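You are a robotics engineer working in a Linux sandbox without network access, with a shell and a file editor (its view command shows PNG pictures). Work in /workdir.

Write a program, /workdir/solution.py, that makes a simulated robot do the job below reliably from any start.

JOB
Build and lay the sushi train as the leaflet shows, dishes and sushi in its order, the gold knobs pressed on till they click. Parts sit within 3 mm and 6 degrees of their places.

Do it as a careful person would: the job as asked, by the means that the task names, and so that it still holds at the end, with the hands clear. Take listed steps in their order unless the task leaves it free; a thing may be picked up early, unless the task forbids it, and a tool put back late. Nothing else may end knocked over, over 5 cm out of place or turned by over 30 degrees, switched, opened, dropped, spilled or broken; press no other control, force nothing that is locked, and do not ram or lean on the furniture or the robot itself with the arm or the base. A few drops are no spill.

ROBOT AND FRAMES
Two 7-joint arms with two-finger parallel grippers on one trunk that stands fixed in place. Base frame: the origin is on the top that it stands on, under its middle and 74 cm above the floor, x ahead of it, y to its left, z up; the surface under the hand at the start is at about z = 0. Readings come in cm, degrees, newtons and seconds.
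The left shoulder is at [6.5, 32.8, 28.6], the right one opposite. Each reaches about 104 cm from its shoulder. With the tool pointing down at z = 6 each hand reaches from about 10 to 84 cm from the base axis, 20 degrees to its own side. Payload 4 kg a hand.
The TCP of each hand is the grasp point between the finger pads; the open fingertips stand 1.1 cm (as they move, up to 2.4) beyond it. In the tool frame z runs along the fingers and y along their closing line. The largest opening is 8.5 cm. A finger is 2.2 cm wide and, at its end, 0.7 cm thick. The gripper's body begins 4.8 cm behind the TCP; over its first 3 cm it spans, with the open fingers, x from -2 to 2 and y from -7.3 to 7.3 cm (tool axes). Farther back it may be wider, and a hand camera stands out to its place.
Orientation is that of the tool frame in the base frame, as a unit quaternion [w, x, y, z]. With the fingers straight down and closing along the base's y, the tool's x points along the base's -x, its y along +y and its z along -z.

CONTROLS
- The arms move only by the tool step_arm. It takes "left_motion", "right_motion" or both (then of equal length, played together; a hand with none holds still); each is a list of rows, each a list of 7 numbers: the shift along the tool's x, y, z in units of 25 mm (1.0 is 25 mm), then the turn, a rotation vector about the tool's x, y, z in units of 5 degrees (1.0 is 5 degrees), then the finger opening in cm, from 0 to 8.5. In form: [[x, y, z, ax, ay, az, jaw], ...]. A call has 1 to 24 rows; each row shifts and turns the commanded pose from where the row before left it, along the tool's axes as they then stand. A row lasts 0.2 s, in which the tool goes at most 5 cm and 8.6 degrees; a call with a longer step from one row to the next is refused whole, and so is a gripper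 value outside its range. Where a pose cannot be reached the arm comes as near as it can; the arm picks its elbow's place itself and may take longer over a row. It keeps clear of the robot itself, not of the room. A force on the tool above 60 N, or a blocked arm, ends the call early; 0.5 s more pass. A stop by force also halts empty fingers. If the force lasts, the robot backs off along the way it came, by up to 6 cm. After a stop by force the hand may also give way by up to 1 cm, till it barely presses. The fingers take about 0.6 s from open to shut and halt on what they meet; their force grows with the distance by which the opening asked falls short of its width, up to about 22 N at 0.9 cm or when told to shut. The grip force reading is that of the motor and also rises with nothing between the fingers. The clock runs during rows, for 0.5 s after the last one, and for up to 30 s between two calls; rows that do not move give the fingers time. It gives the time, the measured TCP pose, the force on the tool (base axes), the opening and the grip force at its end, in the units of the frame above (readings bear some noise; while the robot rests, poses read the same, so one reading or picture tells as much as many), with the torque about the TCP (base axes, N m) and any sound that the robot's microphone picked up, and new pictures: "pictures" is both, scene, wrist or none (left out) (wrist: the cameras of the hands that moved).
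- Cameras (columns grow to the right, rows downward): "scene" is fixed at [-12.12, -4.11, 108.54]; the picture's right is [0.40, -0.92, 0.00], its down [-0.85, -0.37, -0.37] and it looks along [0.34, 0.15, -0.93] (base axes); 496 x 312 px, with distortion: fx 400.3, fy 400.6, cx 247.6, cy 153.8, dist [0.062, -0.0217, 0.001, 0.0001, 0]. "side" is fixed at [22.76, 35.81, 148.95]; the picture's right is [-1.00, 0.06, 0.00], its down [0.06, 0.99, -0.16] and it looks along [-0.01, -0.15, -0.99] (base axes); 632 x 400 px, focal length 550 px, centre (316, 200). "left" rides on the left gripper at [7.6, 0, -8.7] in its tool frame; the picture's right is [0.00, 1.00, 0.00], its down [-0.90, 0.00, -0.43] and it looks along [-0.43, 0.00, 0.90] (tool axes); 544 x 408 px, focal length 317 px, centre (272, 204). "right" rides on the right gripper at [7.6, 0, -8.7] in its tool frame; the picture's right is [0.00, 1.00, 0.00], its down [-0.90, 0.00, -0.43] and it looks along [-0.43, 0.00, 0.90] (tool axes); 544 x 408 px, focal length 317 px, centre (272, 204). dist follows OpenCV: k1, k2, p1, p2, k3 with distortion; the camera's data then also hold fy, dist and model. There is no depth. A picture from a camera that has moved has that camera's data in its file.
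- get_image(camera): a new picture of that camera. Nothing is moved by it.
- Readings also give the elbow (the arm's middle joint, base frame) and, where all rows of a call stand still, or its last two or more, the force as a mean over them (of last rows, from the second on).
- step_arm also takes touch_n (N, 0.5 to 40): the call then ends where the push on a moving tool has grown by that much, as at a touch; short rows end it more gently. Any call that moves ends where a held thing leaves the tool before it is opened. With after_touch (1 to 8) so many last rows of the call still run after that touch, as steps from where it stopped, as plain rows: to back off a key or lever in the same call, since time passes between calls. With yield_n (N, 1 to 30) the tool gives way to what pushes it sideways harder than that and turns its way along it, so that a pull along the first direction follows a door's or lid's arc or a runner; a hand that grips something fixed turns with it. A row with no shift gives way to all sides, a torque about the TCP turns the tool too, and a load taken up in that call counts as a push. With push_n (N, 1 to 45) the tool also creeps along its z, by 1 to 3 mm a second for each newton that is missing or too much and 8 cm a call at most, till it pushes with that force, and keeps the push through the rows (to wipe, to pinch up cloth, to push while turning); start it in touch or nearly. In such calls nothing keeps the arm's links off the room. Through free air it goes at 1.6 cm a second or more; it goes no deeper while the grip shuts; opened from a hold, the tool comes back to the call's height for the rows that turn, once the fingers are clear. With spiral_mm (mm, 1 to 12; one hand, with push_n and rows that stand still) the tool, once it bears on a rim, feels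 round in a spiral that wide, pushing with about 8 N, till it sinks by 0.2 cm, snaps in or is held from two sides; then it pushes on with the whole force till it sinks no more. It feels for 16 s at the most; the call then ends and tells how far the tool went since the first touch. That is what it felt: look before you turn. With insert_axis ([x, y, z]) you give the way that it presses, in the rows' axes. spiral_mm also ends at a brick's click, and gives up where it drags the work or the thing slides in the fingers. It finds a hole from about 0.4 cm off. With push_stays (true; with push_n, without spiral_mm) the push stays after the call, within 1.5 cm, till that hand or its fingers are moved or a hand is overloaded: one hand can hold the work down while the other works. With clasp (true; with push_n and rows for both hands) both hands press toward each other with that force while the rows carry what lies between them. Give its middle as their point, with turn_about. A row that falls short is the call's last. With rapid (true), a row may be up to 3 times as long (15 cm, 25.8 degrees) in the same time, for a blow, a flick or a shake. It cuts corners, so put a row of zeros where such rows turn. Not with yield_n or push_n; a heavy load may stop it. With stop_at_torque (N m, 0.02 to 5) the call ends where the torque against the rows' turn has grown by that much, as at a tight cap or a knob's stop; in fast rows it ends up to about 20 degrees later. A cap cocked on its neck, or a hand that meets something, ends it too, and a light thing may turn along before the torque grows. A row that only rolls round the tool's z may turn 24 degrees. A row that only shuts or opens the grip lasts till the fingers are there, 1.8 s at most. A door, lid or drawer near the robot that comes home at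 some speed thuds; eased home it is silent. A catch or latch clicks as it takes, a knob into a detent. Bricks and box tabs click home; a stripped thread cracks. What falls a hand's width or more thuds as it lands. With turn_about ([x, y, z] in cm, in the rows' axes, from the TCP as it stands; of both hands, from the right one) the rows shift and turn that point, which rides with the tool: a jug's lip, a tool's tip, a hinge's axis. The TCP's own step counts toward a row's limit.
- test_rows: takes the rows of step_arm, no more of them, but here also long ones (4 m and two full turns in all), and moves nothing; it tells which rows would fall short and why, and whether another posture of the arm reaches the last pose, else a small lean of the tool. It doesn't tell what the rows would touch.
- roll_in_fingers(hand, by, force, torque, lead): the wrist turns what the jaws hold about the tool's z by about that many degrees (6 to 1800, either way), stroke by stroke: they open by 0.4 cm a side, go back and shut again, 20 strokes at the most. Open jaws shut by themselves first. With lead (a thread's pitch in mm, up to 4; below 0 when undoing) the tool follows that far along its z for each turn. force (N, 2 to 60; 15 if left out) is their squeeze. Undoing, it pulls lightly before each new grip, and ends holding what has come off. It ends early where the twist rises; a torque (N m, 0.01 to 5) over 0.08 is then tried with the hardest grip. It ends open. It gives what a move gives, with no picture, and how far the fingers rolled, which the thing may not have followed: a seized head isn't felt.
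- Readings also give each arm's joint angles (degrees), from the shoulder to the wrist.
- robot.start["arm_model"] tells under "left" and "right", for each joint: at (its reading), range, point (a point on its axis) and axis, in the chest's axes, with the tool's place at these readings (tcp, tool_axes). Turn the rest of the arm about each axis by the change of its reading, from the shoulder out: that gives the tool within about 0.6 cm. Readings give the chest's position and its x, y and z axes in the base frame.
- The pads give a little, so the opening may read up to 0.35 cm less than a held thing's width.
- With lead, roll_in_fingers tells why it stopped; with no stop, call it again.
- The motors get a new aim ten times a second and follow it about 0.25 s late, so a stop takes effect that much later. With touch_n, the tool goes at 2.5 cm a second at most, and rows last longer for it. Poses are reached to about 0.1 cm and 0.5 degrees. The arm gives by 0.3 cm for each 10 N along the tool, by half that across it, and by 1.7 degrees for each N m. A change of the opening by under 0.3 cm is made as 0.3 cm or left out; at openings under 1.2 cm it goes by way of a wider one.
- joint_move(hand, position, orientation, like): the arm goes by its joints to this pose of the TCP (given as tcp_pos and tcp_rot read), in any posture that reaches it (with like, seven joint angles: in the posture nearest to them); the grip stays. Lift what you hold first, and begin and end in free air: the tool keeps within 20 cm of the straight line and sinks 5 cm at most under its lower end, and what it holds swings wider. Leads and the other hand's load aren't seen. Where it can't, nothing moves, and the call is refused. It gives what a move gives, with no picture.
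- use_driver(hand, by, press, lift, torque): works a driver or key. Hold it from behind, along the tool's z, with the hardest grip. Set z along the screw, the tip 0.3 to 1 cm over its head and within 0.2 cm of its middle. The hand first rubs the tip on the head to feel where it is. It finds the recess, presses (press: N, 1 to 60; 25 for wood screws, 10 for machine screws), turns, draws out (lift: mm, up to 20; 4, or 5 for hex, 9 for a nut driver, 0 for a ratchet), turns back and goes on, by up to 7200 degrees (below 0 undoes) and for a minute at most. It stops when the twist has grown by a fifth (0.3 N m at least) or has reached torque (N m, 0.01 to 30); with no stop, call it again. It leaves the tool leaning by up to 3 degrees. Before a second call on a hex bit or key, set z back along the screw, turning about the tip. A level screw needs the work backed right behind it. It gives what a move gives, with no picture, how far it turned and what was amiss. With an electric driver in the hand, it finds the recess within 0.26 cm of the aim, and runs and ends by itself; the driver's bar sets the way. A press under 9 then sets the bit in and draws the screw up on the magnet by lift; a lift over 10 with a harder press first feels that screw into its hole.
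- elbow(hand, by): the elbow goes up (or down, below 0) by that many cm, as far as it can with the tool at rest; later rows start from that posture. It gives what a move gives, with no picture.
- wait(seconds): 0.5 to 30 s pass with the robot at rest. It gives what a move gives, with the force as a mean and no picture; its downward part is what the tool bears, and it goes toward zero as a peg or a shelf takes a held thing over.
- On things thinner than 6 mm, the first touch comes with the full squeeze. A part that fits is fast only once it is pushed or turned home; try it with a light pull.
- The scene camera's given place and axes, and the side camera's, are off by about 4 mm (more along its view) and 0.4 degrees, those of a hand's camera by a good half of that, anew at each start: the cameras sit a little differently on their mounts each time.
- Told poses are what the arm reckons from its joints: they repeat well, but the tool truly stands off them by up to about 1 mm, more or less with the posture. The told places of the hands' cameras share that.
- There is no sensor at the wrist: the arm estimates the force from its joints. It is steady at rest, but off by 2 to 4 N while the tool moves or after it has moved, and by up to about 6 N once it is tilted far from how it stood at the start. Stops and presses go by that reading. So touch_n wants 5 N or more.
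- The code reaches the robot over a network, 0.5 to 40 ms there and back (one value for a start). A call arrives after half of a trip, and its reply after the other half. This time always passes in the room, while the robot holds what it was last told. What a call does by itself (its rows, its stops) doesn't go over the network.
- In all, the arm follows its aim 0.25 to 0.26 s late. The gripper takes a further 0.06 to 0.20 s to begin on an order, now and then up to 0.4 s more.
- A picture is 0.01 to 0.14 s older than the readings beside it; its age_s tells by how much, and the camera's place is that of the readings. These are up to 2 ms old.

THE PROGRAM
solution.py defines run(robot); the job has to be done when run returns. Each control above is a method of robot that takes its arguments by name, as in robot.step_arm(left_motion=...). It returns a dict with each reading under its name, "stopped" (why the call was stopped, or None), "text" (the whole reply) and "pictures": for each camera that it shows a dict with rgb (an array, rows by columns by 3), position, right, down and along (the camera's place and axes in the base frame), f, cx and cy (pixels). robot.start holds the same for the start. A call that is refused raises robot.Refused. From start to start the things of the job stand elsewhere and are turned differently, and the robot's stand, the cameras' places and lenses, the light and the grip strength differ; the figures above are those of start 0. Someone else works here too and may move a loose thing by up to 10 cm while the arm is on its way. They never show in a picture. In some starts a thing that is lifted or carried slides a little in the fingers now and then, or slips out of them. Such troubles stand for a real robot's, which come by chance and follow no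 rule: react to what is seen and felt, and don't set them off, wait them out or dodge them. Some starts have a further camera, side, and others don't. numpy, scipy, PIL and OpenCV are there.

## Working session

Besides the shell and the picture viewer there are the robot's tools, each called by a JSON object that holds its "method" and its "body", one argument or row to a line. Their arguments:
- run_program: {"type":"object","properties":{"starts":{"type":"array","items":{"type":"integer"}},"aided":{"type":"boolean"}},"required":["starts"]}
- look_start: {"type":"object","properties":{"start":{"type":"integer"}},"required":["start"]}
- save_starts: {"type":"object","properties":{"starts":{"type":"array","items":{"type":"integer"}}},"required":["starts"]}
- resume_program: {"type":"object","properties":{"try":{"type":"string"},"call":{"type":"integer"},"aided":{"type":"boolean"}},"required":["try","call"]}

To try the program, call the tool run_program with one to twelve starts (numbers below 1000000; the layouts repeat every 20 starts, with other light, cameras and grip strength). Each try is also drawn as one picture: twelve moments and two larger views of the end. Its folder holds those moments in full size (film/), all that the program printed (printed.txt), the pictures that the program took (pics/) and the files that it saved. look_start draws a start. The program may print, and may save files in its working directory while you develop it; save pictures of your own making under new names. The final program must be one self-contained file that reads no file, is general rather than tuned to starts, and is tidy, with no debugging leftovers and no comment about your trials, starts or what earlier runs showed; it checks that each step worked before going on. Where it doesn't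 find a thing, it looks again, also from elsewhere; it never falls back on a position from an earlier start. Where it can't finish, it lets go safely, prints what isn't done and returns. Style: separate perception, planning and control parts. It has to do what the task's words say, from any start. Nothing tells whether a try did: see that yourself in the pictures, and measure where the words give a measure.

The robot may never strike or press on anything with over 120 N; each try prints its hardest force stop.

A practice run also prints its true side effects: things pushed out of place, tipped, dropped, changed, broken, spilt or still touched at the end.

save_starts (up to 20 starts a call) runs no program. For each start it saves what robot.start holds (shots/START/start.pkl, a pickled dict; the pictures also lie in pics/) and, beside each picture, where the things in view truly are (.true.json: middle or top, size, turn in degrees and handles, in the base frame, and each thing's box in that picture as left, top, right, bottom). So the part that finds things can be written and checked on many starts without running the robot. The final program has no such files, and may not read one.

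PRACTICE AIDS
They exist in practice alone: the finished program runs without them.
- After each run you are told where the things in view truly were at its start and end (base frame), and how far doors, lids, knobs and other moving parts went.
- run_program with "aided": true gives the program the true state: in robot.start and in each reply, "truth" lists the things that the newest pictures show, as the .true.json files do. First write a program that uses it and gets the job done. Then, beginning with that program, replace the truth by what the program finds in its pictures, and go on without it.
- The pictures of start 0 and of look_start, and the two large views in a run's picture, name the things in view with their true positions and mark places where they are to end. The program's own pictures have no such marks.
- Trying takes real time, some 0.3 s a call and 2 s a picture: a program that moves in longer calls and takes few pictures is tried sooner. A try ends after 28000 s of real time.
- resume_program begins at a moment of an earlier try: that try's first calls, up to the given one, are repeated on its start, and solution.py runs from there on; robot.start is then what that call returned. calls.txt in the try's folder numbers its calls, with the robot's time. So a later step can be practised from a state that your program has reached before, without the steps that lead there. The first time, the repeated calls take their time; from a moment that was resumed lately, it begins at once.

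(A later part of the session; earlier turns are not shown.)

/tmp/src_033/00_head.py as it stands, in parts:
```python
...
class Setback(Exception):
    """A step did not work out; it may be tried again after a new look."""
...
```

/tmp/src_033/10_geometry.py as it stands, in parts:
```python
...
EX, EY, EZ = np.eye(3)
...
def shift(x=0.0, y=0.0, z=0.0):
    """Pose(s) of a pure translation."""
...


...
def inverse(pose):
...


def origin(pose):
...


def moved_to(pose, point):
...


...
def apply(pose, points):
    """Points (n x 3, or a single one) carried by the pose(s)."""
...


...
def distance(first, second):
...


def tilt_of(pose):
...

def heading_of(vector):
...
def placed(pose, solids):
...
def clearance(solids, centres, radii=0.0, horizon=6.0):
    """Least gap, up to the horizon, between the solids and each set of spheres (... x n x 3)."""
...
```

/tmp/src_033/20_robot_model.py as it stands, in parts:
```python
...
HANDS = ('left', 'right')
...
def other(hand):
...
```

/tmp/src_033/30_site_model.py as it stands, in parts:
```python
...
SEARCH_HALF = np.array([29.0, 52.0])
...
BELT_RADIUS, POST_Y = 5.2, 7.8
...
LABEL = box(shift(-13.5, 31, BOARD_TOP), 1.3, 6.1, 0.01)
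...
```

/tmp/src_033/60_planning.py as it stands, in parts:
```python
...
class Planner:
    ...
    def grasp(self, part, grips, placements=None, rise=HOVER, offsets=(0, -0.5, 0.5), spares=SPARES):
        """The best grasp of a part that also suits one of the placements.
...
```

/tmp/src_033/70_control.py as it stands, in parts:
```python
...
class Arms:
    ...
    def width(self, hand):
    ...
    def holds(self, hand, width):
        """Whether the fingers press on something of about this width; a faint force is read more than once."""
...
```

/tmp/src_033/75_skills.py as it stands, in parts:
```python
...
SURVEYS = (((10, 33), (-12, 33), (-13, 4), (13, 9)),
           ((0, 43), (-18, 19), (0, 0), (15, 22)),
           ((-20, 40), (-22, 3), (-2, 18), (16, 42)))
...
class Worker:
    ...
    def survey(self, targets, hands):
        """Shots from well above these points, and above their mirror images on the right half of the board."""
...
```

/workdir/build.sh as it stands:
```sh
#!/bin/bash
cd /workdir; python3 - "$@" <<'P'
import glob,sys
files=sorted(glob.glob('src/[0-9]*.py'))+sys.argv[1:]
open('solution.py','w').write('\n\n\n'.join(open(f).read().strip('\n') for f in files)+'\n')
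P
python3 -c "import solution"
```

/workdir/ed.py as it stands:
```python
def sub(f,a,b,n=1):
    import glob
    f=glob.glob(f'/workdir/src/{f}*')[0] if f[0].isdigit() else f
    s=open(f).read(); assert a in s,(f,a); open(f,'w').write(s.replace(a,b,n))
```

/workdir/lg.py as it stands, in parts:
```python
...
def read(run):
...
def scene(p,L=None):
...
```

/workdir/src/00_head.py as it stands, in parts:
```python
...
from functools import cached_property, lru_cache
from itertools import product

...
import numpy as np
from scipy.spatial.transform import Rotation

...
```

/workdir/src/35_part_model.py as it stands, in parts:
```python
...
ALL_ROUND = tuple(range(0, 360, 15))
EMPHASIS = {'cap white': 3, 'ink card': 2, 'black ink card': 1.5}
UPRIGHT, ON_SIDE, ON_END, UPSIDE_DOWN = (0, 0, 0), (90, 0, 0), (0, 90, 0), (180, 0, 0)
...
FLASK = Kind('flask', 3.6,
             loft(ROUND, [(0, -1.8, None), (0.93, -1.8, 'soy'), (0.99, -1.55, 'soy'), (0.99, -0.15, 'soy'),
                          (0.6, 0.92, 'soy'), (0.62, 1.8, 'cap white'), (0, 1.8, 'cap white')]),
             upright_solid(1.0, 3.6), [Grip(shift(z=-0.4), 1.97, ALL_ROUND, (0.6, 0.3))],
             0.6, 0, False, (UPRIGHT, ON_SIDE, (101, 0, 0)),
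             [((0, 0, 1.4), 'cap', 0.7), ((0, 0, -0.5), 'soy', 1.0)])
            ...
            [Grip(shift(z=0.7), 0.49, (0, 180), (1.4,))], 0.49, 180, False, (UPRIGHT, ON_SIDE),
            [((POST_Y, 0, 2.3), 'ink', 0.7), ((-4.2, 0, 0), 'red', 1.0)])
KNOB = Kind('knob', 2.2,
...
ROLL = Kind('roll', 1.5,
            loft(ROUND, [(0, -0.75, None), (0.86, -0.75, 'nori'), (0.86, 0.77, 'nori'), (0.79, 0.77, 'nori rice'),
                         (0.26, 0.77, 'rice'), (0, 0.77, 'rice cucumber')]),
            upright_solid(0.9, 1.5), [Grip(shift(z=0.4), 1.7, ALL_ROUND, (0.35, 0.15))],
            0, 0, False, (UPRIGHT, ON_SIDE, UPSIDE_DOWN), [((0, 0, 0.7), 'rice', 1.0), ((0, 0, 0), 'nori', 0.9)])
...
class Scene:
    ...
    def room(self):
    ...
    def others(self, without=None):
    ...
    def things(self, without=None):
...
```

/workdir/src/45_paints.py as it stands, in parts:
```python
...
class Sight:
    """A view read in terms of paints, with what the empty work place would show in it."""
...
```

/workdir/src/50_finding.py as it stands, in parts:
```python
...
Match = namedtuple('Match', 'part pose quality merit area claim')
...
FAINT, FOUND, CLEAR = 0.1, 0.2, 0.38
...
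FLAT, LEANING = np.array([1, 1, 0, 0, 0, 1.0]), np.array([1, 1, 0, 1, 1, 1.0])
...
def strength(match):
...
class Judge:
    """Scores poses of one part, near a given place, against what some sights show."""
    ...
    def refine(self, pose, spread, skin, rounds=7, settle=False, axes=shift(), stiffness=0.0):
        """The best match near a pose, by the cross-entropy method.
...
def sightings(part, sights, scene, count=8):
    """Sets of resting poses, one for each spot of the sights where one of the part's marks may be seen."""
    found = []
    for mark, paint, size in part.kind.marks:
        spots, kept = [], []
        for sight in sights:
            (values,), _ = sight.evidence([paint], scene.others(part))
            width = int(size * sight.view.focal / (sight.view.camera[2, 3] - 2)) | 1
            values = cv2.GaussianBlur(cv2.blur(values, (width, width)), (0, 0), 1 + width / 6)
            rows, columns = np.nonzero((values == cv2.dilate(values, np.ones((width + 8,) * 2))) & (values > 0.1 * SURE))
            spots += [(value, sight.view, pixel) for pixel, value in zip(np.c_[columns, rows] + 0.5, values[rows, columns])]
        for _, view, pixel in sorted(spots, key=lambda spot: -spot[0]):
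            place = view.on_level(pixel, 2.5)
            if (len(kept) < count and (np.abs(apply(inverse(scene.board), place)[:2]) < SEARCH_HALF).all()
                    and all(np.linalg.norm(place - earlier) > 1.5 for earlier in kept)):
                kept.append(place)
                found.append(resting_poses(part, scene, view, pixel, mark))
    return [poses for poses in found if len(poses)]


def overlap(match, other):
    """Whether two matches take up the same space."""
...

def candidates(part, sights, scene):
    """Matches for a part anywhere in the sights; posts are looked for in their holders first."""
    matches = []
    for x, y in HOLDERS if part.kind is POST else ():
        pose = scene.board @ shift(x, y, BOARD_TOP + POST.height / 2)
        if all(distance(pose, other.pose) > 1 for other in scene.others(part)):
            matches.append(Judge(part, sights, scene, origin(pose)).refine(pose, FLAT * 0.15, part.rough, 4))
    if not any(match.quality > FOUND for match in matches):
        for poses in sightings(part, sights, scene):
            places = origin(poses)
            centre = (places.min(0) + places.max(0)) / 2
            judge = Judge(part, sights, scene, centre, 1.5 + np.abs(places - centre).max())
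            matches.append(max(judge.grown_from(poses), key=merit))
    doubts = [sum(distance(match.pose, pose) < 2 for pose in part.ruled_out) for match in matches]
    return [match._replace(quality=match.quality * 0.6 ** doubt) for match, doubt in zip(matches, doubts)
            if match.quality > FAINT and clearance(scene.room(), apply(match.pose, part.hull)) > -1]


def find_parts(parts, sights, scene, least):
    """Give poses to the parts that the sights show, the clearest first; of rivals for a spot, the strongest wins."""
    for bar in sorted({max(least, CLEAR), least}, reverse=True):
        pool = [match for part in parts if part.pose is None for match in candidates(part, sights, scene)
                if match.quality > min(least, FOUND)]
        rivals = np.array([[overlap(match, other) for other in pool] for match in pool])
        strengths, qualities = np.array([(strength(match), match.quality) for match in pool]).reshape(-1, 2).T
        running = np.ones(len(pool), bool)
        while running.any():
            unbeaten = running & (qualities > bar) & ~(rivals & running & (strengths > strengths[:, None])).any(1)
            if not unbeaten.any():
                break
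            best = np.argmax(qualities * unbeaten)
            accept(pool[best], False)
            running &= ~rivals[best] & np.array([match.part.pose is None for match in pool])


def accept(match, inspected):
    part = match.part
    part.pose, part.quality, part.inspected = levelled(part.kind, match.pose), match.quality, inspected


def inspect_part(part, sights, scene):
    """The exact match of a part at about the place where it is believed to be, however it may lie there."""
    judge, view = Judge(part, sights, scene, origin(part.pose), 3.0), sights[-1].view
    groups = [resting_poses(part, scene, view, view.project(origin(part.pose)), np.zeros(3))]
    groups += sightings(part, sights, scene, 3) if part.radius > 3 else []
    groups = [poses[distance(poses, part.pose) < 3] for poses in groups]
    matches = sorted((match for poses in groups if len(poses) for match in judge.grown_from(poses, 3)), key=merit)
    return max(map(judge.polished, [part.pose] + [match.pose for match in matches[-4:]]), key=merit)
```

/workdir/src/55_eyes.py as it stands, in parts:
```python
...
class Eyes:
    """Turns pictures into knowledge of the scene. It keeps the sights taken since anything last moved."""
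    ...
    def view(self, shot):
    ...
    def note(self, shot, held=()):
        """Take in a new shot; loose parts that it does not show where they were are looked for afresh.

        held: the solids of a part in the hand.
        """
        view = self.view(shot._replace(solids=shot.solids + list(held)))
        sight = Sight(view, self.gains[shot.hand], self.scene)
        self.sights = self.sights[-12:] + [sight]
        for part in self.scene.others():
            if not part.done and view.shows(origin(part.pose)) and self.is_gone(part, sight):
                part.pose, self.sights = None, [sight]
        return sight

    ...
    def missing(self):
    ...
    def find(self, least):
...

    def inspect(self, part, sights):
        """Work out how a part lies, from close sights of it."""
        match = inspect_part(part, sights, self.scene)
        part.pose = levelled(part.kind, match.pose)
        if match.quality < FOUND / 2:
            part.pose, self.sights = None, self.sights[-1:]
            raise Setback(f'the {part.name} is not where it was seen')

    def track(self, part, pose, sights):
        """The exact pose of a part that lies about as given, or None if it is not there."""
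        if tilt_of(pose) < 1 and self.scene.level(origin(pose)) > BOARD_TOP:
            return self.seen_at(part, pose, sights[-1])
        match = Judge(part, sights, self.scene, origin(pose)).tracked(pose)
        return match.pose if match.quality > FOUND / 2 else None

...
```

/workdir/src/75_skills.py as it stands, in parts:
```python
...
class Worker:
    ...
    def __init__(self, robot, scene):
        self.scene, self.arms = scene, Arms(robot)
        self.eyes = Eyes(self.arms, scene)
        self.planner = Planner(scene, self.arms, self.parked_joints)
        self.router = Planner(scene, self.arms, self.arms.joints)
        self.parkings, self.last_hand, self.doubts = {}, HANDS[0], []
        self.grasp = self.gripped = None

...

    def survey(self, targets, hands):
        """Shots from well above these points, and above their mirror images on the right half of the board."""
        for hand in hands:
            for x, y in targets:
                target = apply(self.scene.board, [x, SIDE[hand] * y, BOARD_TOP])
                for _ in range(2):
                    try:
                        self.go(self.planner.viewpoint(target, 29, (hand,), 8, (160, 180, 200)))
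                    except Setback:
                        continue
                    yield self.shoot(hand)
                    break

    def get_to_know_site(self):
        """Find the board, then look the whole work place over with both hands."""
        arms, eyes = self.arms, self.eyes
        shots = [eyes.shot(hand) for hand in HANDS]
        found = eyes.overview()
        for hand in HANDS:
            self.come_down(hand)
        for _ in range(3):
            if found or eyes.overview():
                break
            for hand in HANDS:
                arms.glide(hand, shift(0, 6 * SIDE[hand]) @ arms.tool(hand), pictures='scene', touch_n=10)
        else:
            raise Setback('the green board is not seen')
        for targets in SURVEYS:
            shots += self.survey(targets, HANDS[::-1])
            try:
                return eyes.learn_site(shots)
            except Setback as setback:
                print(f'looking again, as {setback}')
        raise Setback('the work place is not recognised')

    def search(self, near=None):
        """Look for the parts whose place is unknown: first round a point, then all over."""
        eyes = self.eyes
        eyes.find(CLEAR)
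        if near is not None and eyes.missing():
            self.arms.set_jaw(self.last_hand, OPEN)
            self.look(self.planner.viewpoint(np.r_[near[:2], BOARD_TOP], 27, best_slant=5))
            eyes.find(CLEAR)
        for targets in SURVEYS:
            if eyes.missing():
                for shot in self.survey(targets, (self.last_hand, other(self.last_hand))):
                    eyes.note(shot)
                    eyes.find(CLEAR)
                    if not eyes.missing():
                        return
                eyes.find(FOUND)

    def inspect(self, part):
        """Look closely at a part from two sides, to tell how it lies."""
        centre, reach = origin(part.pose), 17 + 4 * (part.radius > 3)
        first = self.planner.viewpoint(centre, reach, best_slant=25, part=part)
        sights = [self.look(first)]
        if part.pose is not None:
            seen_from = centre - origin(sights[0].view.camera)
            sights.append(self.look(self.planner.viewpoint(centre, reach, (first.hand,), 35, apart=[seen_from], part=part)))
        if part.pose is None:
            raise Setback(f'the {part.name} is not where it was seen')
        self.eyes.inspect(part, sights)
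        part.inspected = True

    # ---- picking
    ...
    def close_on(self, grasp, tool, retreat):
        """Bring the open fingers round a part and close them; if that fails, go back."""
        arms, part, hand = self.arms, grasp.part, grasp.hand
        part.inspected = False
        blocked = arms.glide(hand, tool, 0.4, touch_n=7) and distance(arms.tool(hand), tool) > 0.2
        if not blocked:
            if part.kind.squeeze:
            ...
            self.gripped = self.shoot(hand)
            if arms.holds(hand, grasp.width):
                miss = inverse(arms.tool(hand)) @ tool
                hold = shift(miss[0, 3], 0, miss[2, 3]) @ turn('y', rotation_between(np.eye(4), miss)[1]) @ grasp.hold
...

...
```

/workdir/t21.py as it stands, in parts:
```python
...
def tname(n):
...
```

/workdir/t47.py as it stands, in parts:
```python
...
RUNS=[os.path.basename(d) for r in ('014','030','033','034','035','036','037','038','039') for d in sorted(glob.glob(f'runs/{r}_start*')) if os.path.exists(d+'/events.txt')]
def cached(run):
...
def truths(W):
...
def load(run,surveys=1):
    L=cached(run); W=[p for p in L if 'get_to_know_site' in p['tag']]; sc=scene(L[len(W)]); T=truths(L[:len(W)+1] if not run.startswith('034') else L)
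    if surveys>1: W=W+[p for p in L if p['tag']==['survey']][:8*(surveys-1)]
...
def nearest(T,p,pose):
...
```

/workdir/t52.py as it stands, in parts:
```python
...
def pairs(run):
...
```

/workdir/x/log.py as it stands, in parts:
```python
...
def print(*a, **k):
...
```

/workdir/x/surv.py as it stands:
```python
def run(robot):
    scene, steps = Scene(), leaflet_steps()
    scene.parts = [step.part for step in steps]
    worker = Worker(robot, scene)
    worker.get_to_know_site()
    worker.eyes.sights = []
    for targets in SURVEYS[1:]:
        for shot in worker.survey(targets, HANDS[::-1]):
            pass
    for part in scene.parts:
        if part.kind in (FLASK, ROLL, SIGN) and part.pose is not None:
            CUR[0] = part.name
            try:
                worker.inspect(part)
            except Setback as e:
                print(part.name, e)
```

```bash
cd /workdir && export OMP_NUM_THREADS=1 OPENBLAS_NUM_THREADS=1; cat > t48.py <<'E'
from t49 import *
for run,names in zip(sys.argv[1::2],sys.argv[2::2]):
  sc,SS,T=load(run); b=S.origin(sc.board)*[1,1,0]
  for p in sc.parts: p.pose=None
  for n in names.split(','):
    part=sc.steps[n].part
    print(run,n,[((t['centre']-b).round(1).tolist(),t['tilt']) for t in T if tname(n) in t['name']])
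    for m in sorted(S.candidates(part,SS,sc),key=lambda m:-m.quality)[:6]: print('    ',(S.origin(m.pose)-b).round(1),round(S.tilt_of(m.pose)),'q %.2f merit %.0f area %.0f claim %.0f'%m[2:],round(S.strength(m)))
E
python3 t48.py 014_start22 'soy flask,roll sushi' 033_start117 'sign,soy flask' 034_start203 'soy flask,left sleeve' 034_start208 'soy flask'
```

```text
014_start22 soy flask [([-13.0, 3.5, 3.5], 0)]
     [-12.9   3.4   3.5] 0 q 0.73 merit 1469 area 1882 claim 636 545
     [ 9.4 -8.7  2.7] 90 q 0.45 merit 1560 area 3565 claim 230 154
     [12.9 27.2  2.7] 101 q 0.24 merit 718 area 3298 claim 889 435
     [ 4.1 11.3  8. ] 0 q 0.19 merit 575 area 2977 claim -304 -131
     [11.5 27.1  2.7] 101 q 0.17 merit 488 area 3284 claim 667 277
     [ 8.9 27.2  2.7] 101 q 0.15 merit 409 area 3271 claim 468 181
014_start22 roll sushi [([2.0, -25.7, 2.5], 0)]
     [-13.1   3.5   2.4] 0 q 0.77 merit 653 area 725 claim 653 574
     [  2.1 -25.9   2.4] 0 q 0.56 merit 889 area 1480 claim 889 662
     [  2.1 -25.9   2.4] 0 q 0.55 merit 885 area 1486 claim 885 657
     [10.9 -9.9  2.4] 0 q 0.22 merit 397 area 1705 claim 397 185
033_start117 sign [([-3.7, 31.6, 4.0], 0)]
033_start117 soy flask [([-16.9, 19.0, 1.8], 0)]
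     [ 12.3 -21.1   3.5] 0 q 0.59 merit 2011 area 3269 claim 621 479
     [ 1.6 31.4  2.7] 90 q 0.41 merit 1372 area 3501 claim 1132 723
     [ 1.7 31.5  2.7] 90 q 0.41 merit 1368 area 3515 claim 1144 729
     [ 2.9 31.5  2.7] 90 q 0.40 merit 1426 area 3691 claim 1313 833
     [ 0.8 31.4  2.7] 90 q 0.39 merit 1277 area 3398 claim 983 616
     [-8.8 31.5  2.7] 101 q 0.36 merit 813 area 2361 claim 495 295
034_start203 soy flask [([-17.4, 26.3, 1.0], 90)]
     [-0.4 39.4  3.5] 38 q 0.52 merit 958 area 1935 claim 402 291
     [-0.6 39.4  3.3] 46 q 0.50 merit 952 area 2014 claim 401 284
     [ -0.5 -20.5   3.5] 0 q 0.48 merit 2627 area 5322 claim 1107 769
     [ 8.4 25.1  2.7] 101 q 0.48 merit 1798 area 3887 claim 1547 1069
     [ 8.6 25.2  2.7] 90 q 0.41 merit 1533 area 3902 claim 1558 998
     [ 8.1 25.   2.7] 101 q 0.39 merit 1455 area 3927 claim 1374 857
034_start203 left sleeve [([2.5, 42.6, 0.9], 90), ([-2.6, 40.0, 1.5], 0)]
     [ 11.8 -35.3   2.6] 90 q 0.90 merit 1379 area 1469 claim 1379 1306
     [ 2.4 42.7  0.9] 90 q 0.82 merit 1703 area 2032 claim 1703 1542
     [-2.8 40.   1.5] 0 q 0.70 merit 689 area 868 claim 689 575
034_start208 soy flask [([-24.8, 15.1, 1.8], 0)]
     [ 14.7 -24.6   2.5] 47 q 0.41 merit 1006 area 2719 claim 186 119
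     [13.6 32.   2.7] 90 q 0.38 merit 878 area 2348 claim 787 488
     [13.5 33.1  3.4] 61 q 0.36 merit 695 area 2157 claim 595 358
     [  3.3 -20.    2.7] 90 q 0.32 merit 1234 area 4184 claim -145 -82
     [ 25.8 -10.8   1. ] 101 q 0.30 merit 217 area 664 claim 219 121
     [ 14.  -25.1   1.8] 0 q 0.25 merit 505 area 1901 claim 113 57
```

```bash
cd /workdir && export OMP_NUM_THREADS=1 OPENBLAS_NUM_THREADS=1; python3 -c "
import scipy; print(scipy.__version__)
from t47 import *
for r in ('034_start208','034_start207'):
    sc,SS,T=load(r); print(S.origin(sc.leaflet)-S.origin(sc.board),S.heading_of(sc.leaflet[:3,0]))
"; grep -n "def solid_distance" -A10 src/10*.py; grep -n "def find_leaflet" -A26 src/40*.py; python3 lg.py 034_start208 5 9
```

```text
1.16.1
[19.597 11.005  0.   ] 2.0148682563777953
[18.    -1.996 -0.   ] -0.9860395165302226
129:def solid_distance(solid, points):
130-    """Signed distance of points from the solid."""
131-    local = np.abs((points - origin(solid.pose)) @ solid.pose[:3, :3]) - solid.half
132-    x, y, z = local[..., 0], local[..., 1], local[..., 2]
133-    side = np.hypot(np.maximum(x, 0), np.maximum(y, 0)) + np.minimum(np.maximum(x, y), 0) - solid.radius
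134-    return np.hypot(np.maximum(side, 0), np.maximum(z, 0)) + np.minimum(np.maximum(side, z), 0)
135-
136-
137-def clearance(solids, centres, radii=0.0, horizon=6.0):
138-    """Least gap, up to the horizon, between the solids and each set of spheres (... x n x 3)."""
139-    gap = np.full(centres.shape[:-2], horizon)
255:def find_leaflet(views, board):
256-    """The pose of the middle of the leaflet's lower edge, which runs along the far side of the board."""
257-    poses = spread_over(board, np.arange(16, 24, 0.4), np.arange(-12, 12), np.arange(-8, 9))
258-    scores = sum(contrast(view, leaflet_outline(), poses, 0.4) for view in views)
259-    return poses[scores.argmax()] if scores.max() > 20 else board @ shift(BOARD_HALF[0] + 2.4)
```

View /workdir/v/m.png

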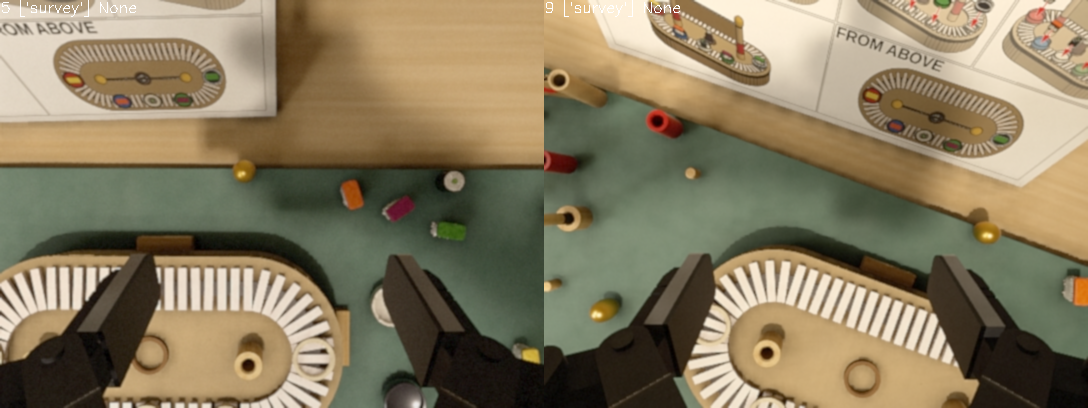

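```bash
cd /workdir && export OMP_NUM_THREADS=1 OPENBLAS_NUM_THREADS=1; python3 - <<'E'
from t47 import *
D={}
for r in RUNS:
    L=cached(r); W=[p for p in L if 'get_to_know_site' in p['tag']]; p=L[len(W)]
    D.setdefault(int(r.split('start')[1])%20,[]).append((S.origin(p['leaflet'])-S.origin(p['board']))[:2].round(0).tolist()+[round(S.heading_of(p['leaflet'][:3,0]))])
for k in sorted(D): print(k,D[k])
from ed import sub
sub('40',"np.arange(-12, 12), np.arange(-8, 9))","np.arange(-16, 17), np.arange(-8, 9))")
s=open('src/50_finding.py').read()
a=s.index('def find_parts('); b=s.index('def accept')
s=s[:a]+'''def best_choice(matches):
    """The strongest set of matches in which no part occurs twice and no two share a spot."""
    clashes = [np.isin(np.arange(len(matches)), (i, j)) for i, j in combinations(range(len(matches)), 2)
               if matches[i].part is matches[j].part or overlap(matches[i], matches[j])]
    if not clashes:
        return matches
    choice = milp([-strength(match) for match in matches], constraints=(clashes, 0, 1), integrality=1, bounds=(0, 1))
    return [match for match, chosen in zip(matches, choice.x) if chosen > 0.5]


def find_parts(parts, sights, scene, least):
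    """Give poses to the parts that the sights show.

    Each round is helped by the clear finds before it. Flask and roll, which look alike, are left to the last.
    """
    for bar in (0.55, 0.45, least):
        matches = [match for part in parts if part.pose is None for match in candidates(part, sights, scene)]
        for match in best_choice([match for match in matches if match.quality > min(least, FOUND)]):
            if match.quality > bar and (bar == least or match.part.kind not in (FLASK, ROLL)):
                accept(match, False)


'''+s[b:]
open('src/50_finding.py','w').write(s)
sub('50',"apply(match.pose, part.hull)) > -1]","apply(match.pose, part.hull)) > -0.5]")
sub('00',"from itertools import product","from itertools import combinations, product")
sub('00',"from scipy.spatial","from scipy.optimize import milp\nfrom scipy.spatial")
sub('35',"EMPHASIS = {'cap white': 3,","EMPHASIS = {'cap white': 3, 'cap rice white': 1.7,")
sub('35',"(0.62, 1.8, 'cap white')","(0.62, 1.8, 'cap rice white')")
E
./build.sh; time python3 t47.py
```

```text
0 [[19.0, -1.0, -3], [19.0, -1.0, -3], [19.0, -1.0, -3]]
1 [[17.0, 3.0, 0], [17.0, 3.0, 0]]
2 [[18.0, 3.0, 2], [19.0, 3.0, 2], [19.0, 3.0, 2]]
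3 [[19.0, 0.0, 2], [20.0, 0.0, 2]]
4 [[18.0, -1.0, 3], [18.0, -1.0, 3], [18.0, -1.0, 3]]
5 [[19.0, -2.0, 2], [19.0, -2.0, 2]]
6 [[17.0, -0.0, -1], [17.0, 0.0, -1]]
7 [[18.0, -2.0, -1], [18.0, -2.0, -1], [18.0, -2.0, -1]]
8 [[20.0, 11.0, 2]]
9 [[18.0, -4.0, 2], [18.0, -4.0, 2]]
10 [[18.0, 2.0, 1]]
11 [[19.0, -6.0, 3], [19.0, -6.0, 3], [19.0, -6.0, 3]]
12 [[19.0, -4.0, 0], [19.0, -4.0, 0], [19.0, -4.0, 0]]
13 [[18.0, -2.0, 0], [18.0, -2.0, 0]]
14 [[18.0, 3.0, 0]]
17 [[19.0, 3.0, 3], [19.0, 3.0, 3], [19.0, 4.0, 3]]
18 [[18.0, 0.0, 0], [18.0, 0.0, 0]]
19 [[17.0, -0.0, 0], [17.0, -0.0, 0]]
033_start117 soy flask WRONG q0.49 [ 3. 31.  3.]; sign NONE
40 runs, cpu 8.3 {'flask': [0.21, 0.33, 0.58], 'post': [0.26, 0.34, 0.46], 'sleeve': [0.64, 0.68, 0.8], 'sign': [0.49, 0.52, 0.69], 'knob': [0.68, 0.68, 0.77], 'dish': [0.57, 0.63, 0.88], 'nigiri': [0.32, 0.66, 0.78], 'roll': [0.49, 0.51, 0.6]}
real	3m6.705s
user	6m0.076s
sys	0m0.699s
```

```bash
cd /workdir && export OMP_NUM_THREADS=1 OPENBLAS_NUM_THREADS=1; cat runs/033_*/events.txt runs/030*/events.txt | awk '/ pick /{n=$3" "$4; if($4=="left"||$4=="right")n=$3} /   got/{print n, $3}' | sed 's/^\(left\|right\) //; s/^[a-z]* dish/dish/; s/^\(egg\|carrot\|beetroot\|cucumber\) sushi/nigiri/' | sort | uniq -c | awk '{k=$2; a[k]=a[k]" "$NF"x"$1} END{for(k in a) print k, a[k]}'; sed -n '/^def sightings/,/^def overlap/p' src/50_finding.py | head -3; grep -n "stuck\|##" runs/033_start117/events.txt | sed -n 12,24p | cut -c1-150; grep -n "roll" runs/033_start117/events.txt | head -8;  tail -5 runs/033_start117/swings.txt
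```

```text
roll  1.6x1 1.61x1 1.63x2 1.64x7 1.65x3 1.67x1
soy  1.52x1 1.95x1 1.96x7 1.97x1 1.99x2 2.0x7 2.01x1
dish  3.48x1 3.49x1 3.51x8 3.52x3 3.53x3 3.55x9 3.56x15 3.57x9 3.59x24 3.6x20 3.61x3
knob  1.87x1 1.88x1 1.89x1 1.92x4 1.93x1 1.95x2 1.96x1 1.97x3 1.99x5 2.0x6 2.01x2 2.04x1
post  0.97x1 0.99x4 1.0x17 1.01x10
nigiri  1.2x1 1.23x4 1.24x16 1.25x5 1.26x3 2.23x2 2.24x6 2.25x2 2.26x4 2.27x6 2.28x11 2.29x4
sleeve  1.7x3 1.71x1 1.72x9 1.73x2 1.76x7 1.77x2 1.78x1 1.79x3 1.8x8 1.81x5
sign  0.47x1 0.48x11 0.49x4 4.58x2 4.6x2 4.61x1 4.64x1 4.67x1
def sightings(part, sights, scene, count=8):
    """Sets of resting poses, one for each spot of the sights where one of the part's marks may be seen."""
    found = []
86: 853.6 ## trying another posture, as no clear route for the right hand
87: 853.6 ## trying another posture, as no clear route for the right hand
112:1110.1 ## black dish: no way to set the black dish down
138:1339.8 ## roll sushi: no clear route for the right hand
139:1339.8 ## roll sushi: no clear route for the right hand
140:1339.8 ## roll sushi: no clear route for the right hand
141:1339.8 ## roll sushi: no clear route for the right hand
142:1339.8 ## roll sushi: no clear route for the right hand
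143:1339.8 ## roll sushi: no clear route for the right hand
144:1339.8 ## roll sushi: no clear route for the right hand
145:1339.8 ## roll sushi: no clear route for the right hand
146:1339.8 ## roll sushi: no clear route for the right hand
147:1339.8 ## roll sushi: no clear route for the right hand
1:  49.2 site [28.85  0.97 -0.  ] -0.04 [('soy flask', 90), ('left sleeve', 90), ('sign', None), ('black dish', 66), ('egg sushi', 90), ('roll sushi', 90)]
133:1299.6 inspect roll sushi [ 17.11 -27.64   0.86] 90 #158
134:1299.6 pick roll sushi right [ 17.11 -27.64   0.86] tilt 90 lean 20 open 1.6 #159
138:1339.8 ## roll sushi: no clear route for the right hand
139:1339.8 ## roll sushi: no clear route for the right hand
140:1339.8 ## roll sushi: no clear route for the right hand
141:1339.8 ## roll sushi: no clear route for the right hand
142:1339.8 ## roll sushi: no clear route for the right hand
1325.0 right 8.1 55.5 10.1 86.1 -17.4 89.0 70.9 -2.7 57.1 -7.5 84.3 -9.9 90.6 84.1
1326.5 right -3.3 57.4 -8.4 84.0 -9.5 90.7 83.6 -13.0 58.4 -24.1 83.0 -3.0 92.4 98.2
1327.9 right -13.3 59.1 -24.6 82.5 -2.5 92.2 98.1 -23.3 59.7 -40.7 81.7 3.9 94.1 112.2
1329.3 right -23.1 60.8 -40.8 80.7 4.5 94.0 112.0 -33.6 61.0 -57.2 80.4 10.8 95.8 126.3
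1330.8 right -32.7 62.1 -56.5 79.1 11.4 95.6 126.6 -24.5 60.5 -35.1 81.9 2.6 87.0 141.9
```

```bash
cd /workdir && export OMP_NUM_THREADS=1 OPENBLAS_NUM_THREADS=1; python3 - <<'E'
from ed import sub
sub('35',"[((POST_Y, 0, 2.3), 'ink', 0.7), ((-4.2, 0, 0), 'red', 1.0)])","[((POST_Y, 0, 2.3), 'ink', 0.7), ((-4.2, 0, 0), 'red', 1.0), ((4, 0, 2.3), 'card', 0.5)])")
sub('50','''def sightings(part, sights, scene, count=8):
    """Sets of resting poses, one for each spot of the sights where one of the part's marks may be seen."""
''','''def sightings(part, sights, scene, near=None):
    """Sets of resting poses, one for each spot of the sights where one of the part's marks may be seen."""
    frame, half, count = (scene.board, SEARCH_HALF, 8) if near is None else (moved_to(shift(), near), part.radius + 3, 3)
''')
sub('50',"(np.abs(apply(inverse(scene.board), place)[:2]) < SEARCH_HALF).all()","(np.abs(apply(inverse(frame), place)[:2]) < half).all()")
sub('50','''def candidates(part, sights, scene):
    """Matches for a part anywhere in the sights; posts are looked for in their holders first."""''','''def candidates(part, sights, scene, near=None):
    """Matches for a part, near a point or anywhere in the sights; posts are looked for in their holders first."""''')
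sub('50',"for poses in sightings(part, sights, scene):","for poses in sightings(part, sights, scene, near):")
sub('50',"sightings(part, sights, scene, 3) if","sightings(part, sights, scene, origin(part.pose)) if")
s=open('src/55_eyes.py').read()
a=s.index('    def inspect('); b=s.index('    def track')
s=s[:a]+'''    def reconsider(self):
        """Find the missing parts along with those seen only from afar, as one may have been taken for another."""
        earlier = [Match(part, part.pose, part.quality, 0, 0, 0) for part in self.scene.others()
                   if not (part.inspected or part.done)]
        for match in earlier:
            match.part.pose = None
        self.find(FOUND)
        for match in earlier:
            if match.part.pose is None and all(distance(match.pose, part.pose) > 1.2 for part in self.scene.others()):
                accept(match, False)

    def rule_out(self, part, pose):
        """Note that a part is not at a place where it was thought to be."""
        part.ruled_out.append(pose)
        part.pose, self.sights = None, self.sights[-1:]

    def inspect(self, part, sights):
        """Work out how a part lies, from close sights of it; it may turn out to be another part, or nothing."""
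        match = inspect_part(part, sights, self.scene)
        believed, part.pose = part.pose, None
        rivals = [found for rival in self.scene.parts if not rival.done and rival.kind is not part.kind
                  for found in candidates(rival, sights, self.scene, origin(match.pose))
                  if overlap(match, found) and found.quality > (FOUND if rival.pose is None else rival.quality)]
        rival = max(rivals, key=strength, default=None)
        if rival and strength(rival) > 1.15 * strength(match):
            accept(rival, False)
        elif match.quality > FAINT and match.claim > 0:
            return accept(match, True)
        self.rule_out(part, believed)
        raise Setback(f'the {part.name} is not where it was seen')

'''+s[b:]
open('src/55_eyes.py','w').write(s)
sub('55','''                part.pose, self.sights = None, [sight]
        return sight''','''                self.rule_out(part, part.pose)
        return sight''')
sub('75',"""        self.eyes.inspect(part, sights)
        part.inspected = True
""","""        self.eyes.inspect(part, sights)
""")
sub('75',"""        for targets in SURVEYS:
            if eyes.missing():
                for shot in self.survey(targets, (self.last_hand, other(self.last_hand))):""","""        for _ in SURVEYS:
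            if eyes.missing():
                for shot in self.survey((self.last_hand, other(self.last_hand))):""")
sub('75',"""                eyes.find(FOUND)

""","""                eyes.reconsider()

""")
sub('75','''    def survey(self, targets, hands):
        """Shots from well above these points, and above their mirror images on the right half of the board."""
''','''    def survey(self, hands):
        """Shots from well above each hand's half of the board, from other places than the last time."""
        targets = next(self.surveys)
''')
sub('75',"""        for targets in SURVEYS:
            shots += self.survey(targets, HANDS[::-1])""","""        for _ in SURVEYS:
            shots += self.survey(HANDS[::-1])""")
sub('75',"""        self.parkings, self.last_hand, self.doubts = {}, HANDS[0], []
""","""        self.parkings, self.last_hand, self.surveys, self.doubts = {}, HANDS[0], cycle(SURVEYS), []
""")
sub('00',"combinations, product","combinations, cycle, product")
sub('75',"""            if arms.holds(hand, grasp.width):
                miss""","""            if arms.holds(hand, grasp.width) and arms.width(hand) < grasp.width - 0.3:
                self.eyes.rule_out(part, part.pose)
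            elif arms.holds(hand, grasp.width):
                miss""")
sub('x/surv.py',"""    for targets in SURVEYS[1:]:
        for shot in worker.survey(targets, HANDS[::-1]):""","""    for targets in SURVEYS[1:]:
        for shot in worker.survey(HANDS[::-1]):""")
E
./build.sh; cat > t54.py <<'E'
"""Inspections in logs through Eyes.inspect, with rivals."""
from t52 import *
def one(run):
    R=[]
    for k,a,b in pairs(run):
        sc=scene(b); part=sc.steps[b['step']].part; P=part.pose
        if P is None: continue
        for q in sc.parts: q.quality=.45; q.ruled_out=[]
        SS=[S.Sight(view(p),p['gains'][p['hand']],sc) for p in (a,b)]; T=truths([a,b]); t=nearest(T,part,P)
        real=t is not None and np.linalg.norm(t['centre']-S.origin(P))<2.5 or part.kind is S.KNOB
        e=S.Eyes(None,sc); before={q:q.pose for q in sc.parts}; t0=time.time()
        try: e.inspect(part,SS); ok=True
        except S.Setback: ok=False
        R.append((run,k,part.name,bool(real),ok,[q.name for q in sc.parts if q is not part and q.pose is not before[q]],time.time()-t0))
    return R
if __name__=='__main__':
    cv2.setNumThreads(0); A=sys.argv[1:] or ['033','034']; runs=[r for r in RUNS if any(r.startswith(a) for a in A)]
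    with Pool(2) as P: R=sum(P.map(one,runs,1),[])
    print(len(R),np.mean([r[-1] for r in R]))
    for r in R:
        if not(r[3] and r[4]): print(*r[:-1])
E
time python3 t54.py; python3 t47.py 033_start117 034_start217 014_start37 033_start105
```

```text
284 0.7296623545633235
033_start105 10 soy flask False False ['roll sushi']
033_start105 14 soy flask False False ['roll sushi']
033_start105 50 soy flask False False ['roll sushi']
033_start111 27 right post False False ['sign']
033_start117 23 soy flask False False ['sign']
033_start117 25 soy flask False False ['sign']
033_start117 27 soy flask False False ['sign']
033_start119 34 right sleeve True False []
034_start201 30 roll sushi False False ['sign']
034_start203 26 soy flask False False []
034_start208 26 soy flask False False ['roll sushi']
033_start117 soy flask NONE; left post NONE
4 runs, cpu 9.5 {'flask': [0.31, 0.31, 0.34], 'post': [0.34, 0.36, 0.43], 'sleeve': [0.76, 0.77, 0.81], 'sign': [0.57, 0.58, 0.68], 'dish': [0.62, 0.64, 0.87], 'nigiri': [0.32, 0.57, 0.7], 'roll': [0.56, 0.56, 0.59], 'knob': [0.68, 0.69, 0.76]}
real	2m4.641s
user	4m4.716s
sys	0m0.417s
```

```bash
cd /workdir && export OMP_NUM_THREADS=1 OPENBLAS_NUM_THREADS=1; python3 - <<'E'
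from ed import sub
sub('55',"""                accept(match, False)

    def rule_out""","""                accept(match, False)
        self.find(FAINT)

    def rule_out""")
sub('55',"""        rivals = [found for rival in self.scene.parts if not rival.done and rival.kind is not part.kind
                  for found in candidates(rival, sights, self.scene, origin(match.pose))
                  if overlap(match, found) and found.quality > (FOUND if rival.pose is None else rival.quality)]
        rival = max(rivals, key=strength, default=None)
""","""        rival = max(rivals_of(match, sights, self.scene), key=strength, default=None)
""")
sub('50',"""def inspect_part(""",'''def rivals_of(match, sights, scene):
    """Matches of other parts for the same spot that are clearer than those for wherever else they were seen."""
    for part in scene.parts:
        elsewhere = part.pose is None or distance(part.pose, match.pose) > part.radius + match.part.radius + 1
        if elsewhere and not part.done and part.kind is not match.part.kind:
            for found in candidates(part, sights, scene, origin(match.pose)):
                if overlap(match, found) and found.quality > (FOUND if part.pose is None else part.quality):
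                    yield found


def inspect_part(''')
sub('50',"""            matches.append(Judge(part, sights, scene, origin(pose)).refine(pose, FLAT * 0.15, part.rough, 4))
""","""            match = Judge(part, sights, scene, origin(pose)).refine(pose, FLAT * 0.15, part.rough, 4)
            matches.append(match._replace(quality=match.quality + 0.1))
""")
E
./build.sh; time python3 t54.py 033_start105 033_start111 033_start117 034_start201 034_start208; python3 t47.py 033_start117 034_start217 014_start37 033_start105; sed -n 130,140p runs/033_start117/events.txt | cut -c1-150; cat src/20_robot_model.py | sed -n 1,139p | grep -n "def \|^[A-Z_, ]* =" 
```

```text
55 0.5772196206179532
033_start105 10 soy flask False False ['roll sushi']
033_start105 14 soy flask False False ['roll sushi']
033_start105 50 soy flask False False ['roll sushi']
033_start111 27 right post False True []
033_start117 23 soy flask False False []
033_start117 25 soy flask False False []
033_start117 27 soy flask False False []
034_start201 30 roll sushi False True []
034_start208 26 soy flask False False ['roll sushi']
033_start117 soy flask WRONG q0.36 [-17.  32.   2.]
4 runs, cpu 9.0 {'flask': [0.31, 0.31, 0.34], 'post': [0.19, 0.24, 0.43], 'sleeve': [0.76, 0.77, 0.81], 'sign': [0.57, 0.58, 0.67], 'dish': [0.61, 0.64, 0.87], 'nigiri': [0.33, 0.55, 0.7], 'roll': [0.55, 0.56, 0.59], 'knob': [0.68, 0.69, 0.76]}
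1267.0    got 2.26 7.4
1280.8    lower -0.01 F [0.0, 1.5, 1.0]  
1284.2    sits carrot sushi True (array([-0.05, -0.03]), np.float64(0.0)) #156 cpu130
1299.6 inspect roll sushi [ 17.11 -27.64   0.86] 90 #158
1299.6 pick roll sushi right [ 17.11 -27.64   0.86] tilt 90 lean 20 open 1.6 #159
1316.4    soft 1.67 1.64
1319.3    got 1.64 1.1
1337.1    lower -0.0 F [-2.2, -0.9, -0.5]  
1339.8 ## roll sushi: no clear route for the right hand
1339.8 ## roll sushi: no clear route for the right hand
1339.8 ## roll sushi: no clear route for the right hand
5:HANDS = ('left', 'right')
6:SIDE = {'left': 1, 'right': -1}
7:UPPER_ARM, FOREARM, WRIST_TO_TCP, LIMB_RADIUS = 42.08, 31.43, 30.95, 5.0
8:JOINT_LOW = np.array([-170, -120, -170, 12, -168, -112, -167])
9:JOINT_HIGH = np.array([170, 120, 170, 142.5, 168, 112, 167])
10:DOWN = turn('y', 180)
11:OPEN = 8.5
12:PAD_HALF_WIDTH, PAD_LENGTH, PAD_THICKNESS, PAD_CORNER = 1.09, 3.73, 0.65, 0.48
13:CAMERA_MOUNT = shift(7.56, 0, -8.65) @ turn('y', -25.5) @ turn('z', 90)
14:TRUNK = [cylinder(0, 0, 6.0, 0, 11), box(shift(-2.5, 0, 10), 10.5, 3.4, 2.5),
16:MOUNTS = [cylinder(6, 33, 6.0, 0, 33), cylinder(6, -33, 6.0, 0, 33)]
19:def other(hand):
23:def shoulder(hand):
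27:def fingertip(opening):
33:def finger_spheres(opening):
47:def finger_solids(opening):
54:HAND_BODY = np.array(
62:def hand_spheres(opening):
66:def forward_kinematics(hand, joints):
76:def zyz_angles(rotation, sign):
83:def inverse_kinematics(hand, tool, swivel):
107:def limb_centres(hand, elbow, wrist):
115:def folding_gap(hand, elbow, tool):
126:def rod(start, end, radius):
135:def arm_solids(hand, joints):
real	0m20.879s
user	0m39.525s
sys	0m0.301s
```

```bash
cd /workdir && export OMP_NUM_THREADS=1 OPENBLAS_NUM_THREADS=1; python3 - <<'E'
from ed import sub
sub('50',"""            if match.quality > FAINT and clearance(scene.room(), apply(match.pose, part.hull)) > -0.5]""","""            if match.quality > FAINT and match.claim > 0.06 * match.area
            and clearance(scene.room(), apply(match.pose, part.hull)) > -0.5]""")
sub('55',"elif match.quality > FAINT and match.claim > 0:","elif match.quality > np.clip(part.quality / 2, FAINT, 0.3) and match.claim > 0:")
sub('60',"room = clearance(self.scene.things(part), points[:, None] + EZ / 2, 0.0, 9.0)","room = clearance(self.scene.things(part) + placed(self.scene.board, [LABEL]), points[:, None] + EZ / 2, 0.0, 9.0)")
E
./build.sh; python3 t54.py 033_start105 033_start111 033_start117 034_start201 034_start208 033_start103 033_start113; sed -n 20,32p runs/033_start111/events.txt | cut -c1-140; sed -n 14,16p src/20_robot_model.py; sed -n 104,139p src/20_robot_model.py; cat mock.py | head -30; python3 lg.py 033_start111 27 28
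```

```text
100 0.5531589460372924
033_start105 10 soy flask False False ['roll sushi']
033_start105 14 soy flask False False ['roll sushi']
033_start105 50 soy flask False False ['roll sushi']
033_start111 27 right post False True []
033_start117 23 soy flask False False []
033_start117 25 soy flask False False []
033_start117 27 soy flask False False []
034_start201 30 roll sushi False False []
034_start208 26 soy flask False False ['roll sushi']
 177.7    lower 1.48 F [0.4, 0.5, 0.5] stop 
 183.8 drawn right post [19.43 39.26  0.5 ]
 187.3 ## right post: the right post is not where it was seen
 187.3 search ['right post', 'sign'] #30
 195.3 inspect right post [13.24 23.47  2.2 ] 90 #31
 195.3 pick right post left [13.24 23.47  2.2 ] tilt 90 lean 30 open 1.6 #32
 210.6    got 0.97 20.4
 228.2    lower 0.46 F [1.2, -2.4, 0.7] stop 
 248.8 inspect right post [11.02 26.96  7.1 ] 0 #35
 248.8 pick right post left [11.02 26.96  7.1 ] tilt 0 lean 10 open 1.6 #36
 261.3    got 1.0 20.6
 269.4    lower -0.07 F [1.0, 0.2, -1.2]  
 271.1    lower 0.29 F [0.8, 0.3, 0.1] stop 
TRUNK = [cylinder(0, 0, 6.0, 0, 11), box(shift(-2.5, 0, 10), 10.5, 3.4, 2.5),
         box(shift(-13, 0, 60) @ turn('y', -15), 3.5, 3.5, 52)]
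MOUNTS = [cylinder(6, 33, 6.0, 0, 33), cylinder(6, -33, 6.0, 0, 33)]
    return joints


def limb_centres(hand, elbow, wrist):
    """Centres of spheres that cover the upper arm and the forearm."""
    steps = np.array([0.25, 0.45, 0.65, 0.85, 1.0])[:, None]
    elbow, wrist = elbow[..., None, :], wrist[..., None, :]
    return np.concatenate([shoulder(hand) + steps * (elbow - shoulder(hand)),
                           elbow + steps[:-1] * (wrist - elbow)], -2)


def folding_gap(hand, elbow, tool):
    """The gap between a hand and its own upper arm and mount."""
    spheres = hand_spheres(OPEN)
    spheres = spheres[spheres[:, 3] > 1]
    centres, upper = apply(tool, spheres[:, :3]), (elbow - shoulder(hand))[..., None, :]
    offsets = centres - shoulder(hand)
    along = np.clip((offsets * upper).sum(-1, keepdims=True) / UPPER_ARM ** 2, 0, 1)
    gaps = np.linalg.norm(offsets - along * upper, axis=-1) - LIMB_RADIUS - spheres[:, 3]
    return np.minimum(gaps.min(-1), clearance(MOUNTS, centres, spheres[:, 3], 8.0))


def rod(start, end, radius):
    """A cylinder that holds the capsule between two points."""
    axis = unit(end - start)
    across = unit(np.cross(axis, EX if abs(axis[0]) < 0.9 else EY))
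    pose = shift(*(start + end) / 2)
    pose[:3, :3] = np.stack([across, np.cross(axis, across), axis], 1)
    return Solid(pose, np.array([0, 0, np.linalg.norm(end - start) / 2 + radius]), radius)


def arm_solids(hand, joints):
    """Solids round an arm and its hand, the upper arm first."""
    elbow, wrist, tool = forward_kinematics(hand, joints)
    return [rod(shoulder(hand), elbow, 5.5), rod(elbow, wrist, 5.5), rod(wrist, apply(tool, [0, 0, -12]), 5.0),
            box(tool @ shift(0, 0, -4), 2.2, 7.3, 6.5), box(tool @ shift(6, 0, -14), 4.6, 4.5, 6.5)]
"""Kinematic mock of the robot: catches code errors before a real try."""
from dev import *
import solution as S, os, copy
from scipy.spatial.transform import Rotation as Rot
class Mock:
    class Refused(Exception): pass
    def __init__(s,n):
        s.start=start(n); s.start['truth']=truth(n); s.r={k:v for k,v in s.start.items()}; s.calls=0; s.pics=0
        a=S.Arms(s); s.T={h:a.tool(h) for h in S.HANDS}
    def out(s,pics=()):
        s.calls+=1; r=dict(s.r); r['stopped']=None; r['text']=''; r['pictures']={}
        for h in S.HANDS:
            x,y,z,w=Rot.from_matrix(s.T[h][:3,:3]).as_quat(); r[h+'_tcp_pos']=s.T[h][:3,3].round(2).tolist(); r[h+'_tcp_rot']=[w,x,y,z]
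        for h in pics:
            C=s.T[h]@S.CAMERA_MOUNT; s.pics+=1; r['pictures'][h]=dict(s.start['pictures'][h],position=C[:3,3],right=C[:3,0],down=C[:3,1],along=C[:3,2])
        return r
    def step_arm(s,left_motion=None,right_motion=None,pictures=None,**kw):
        hs=[]
        for h,m in (('left',left_motion),('right',right_motion)):
            if m is None: continue
            hs.append(h); assert 1<=len(m)<=24
            for row in m:
                assert np.linalg.norm(row[:3])<=2.001 and np.linalg.norm(row[3:6])<=8.6/5 and 0<=row[6]<=8.5,row
                s.T[h]=s.T[h]@S.shift(*np.array(row[:3])*2.5)@S.spin(np.array(row[3:6])*5); s.r[h+'_grip_width']=row[6]
            q=S.inverse_kinematics(h,s.T[h],np.arange(-60,61,3.)); d=np.nan_to_num(np.linalg.norm(q-s.r[h+'_joint angles'],axis=1),nan=1e9)
            if d.min()<1e8: s.r[h+'_joint angles']=q[d.argmin()].tolist()
            else: print('MOCK: no ik',h,s.T[h][:3,3])
            s.r['clock']+=.2*len(m)+.5
        return s.out(hs if pictures else ())
    def joint_move(s,hand,position,orientation,like):
```

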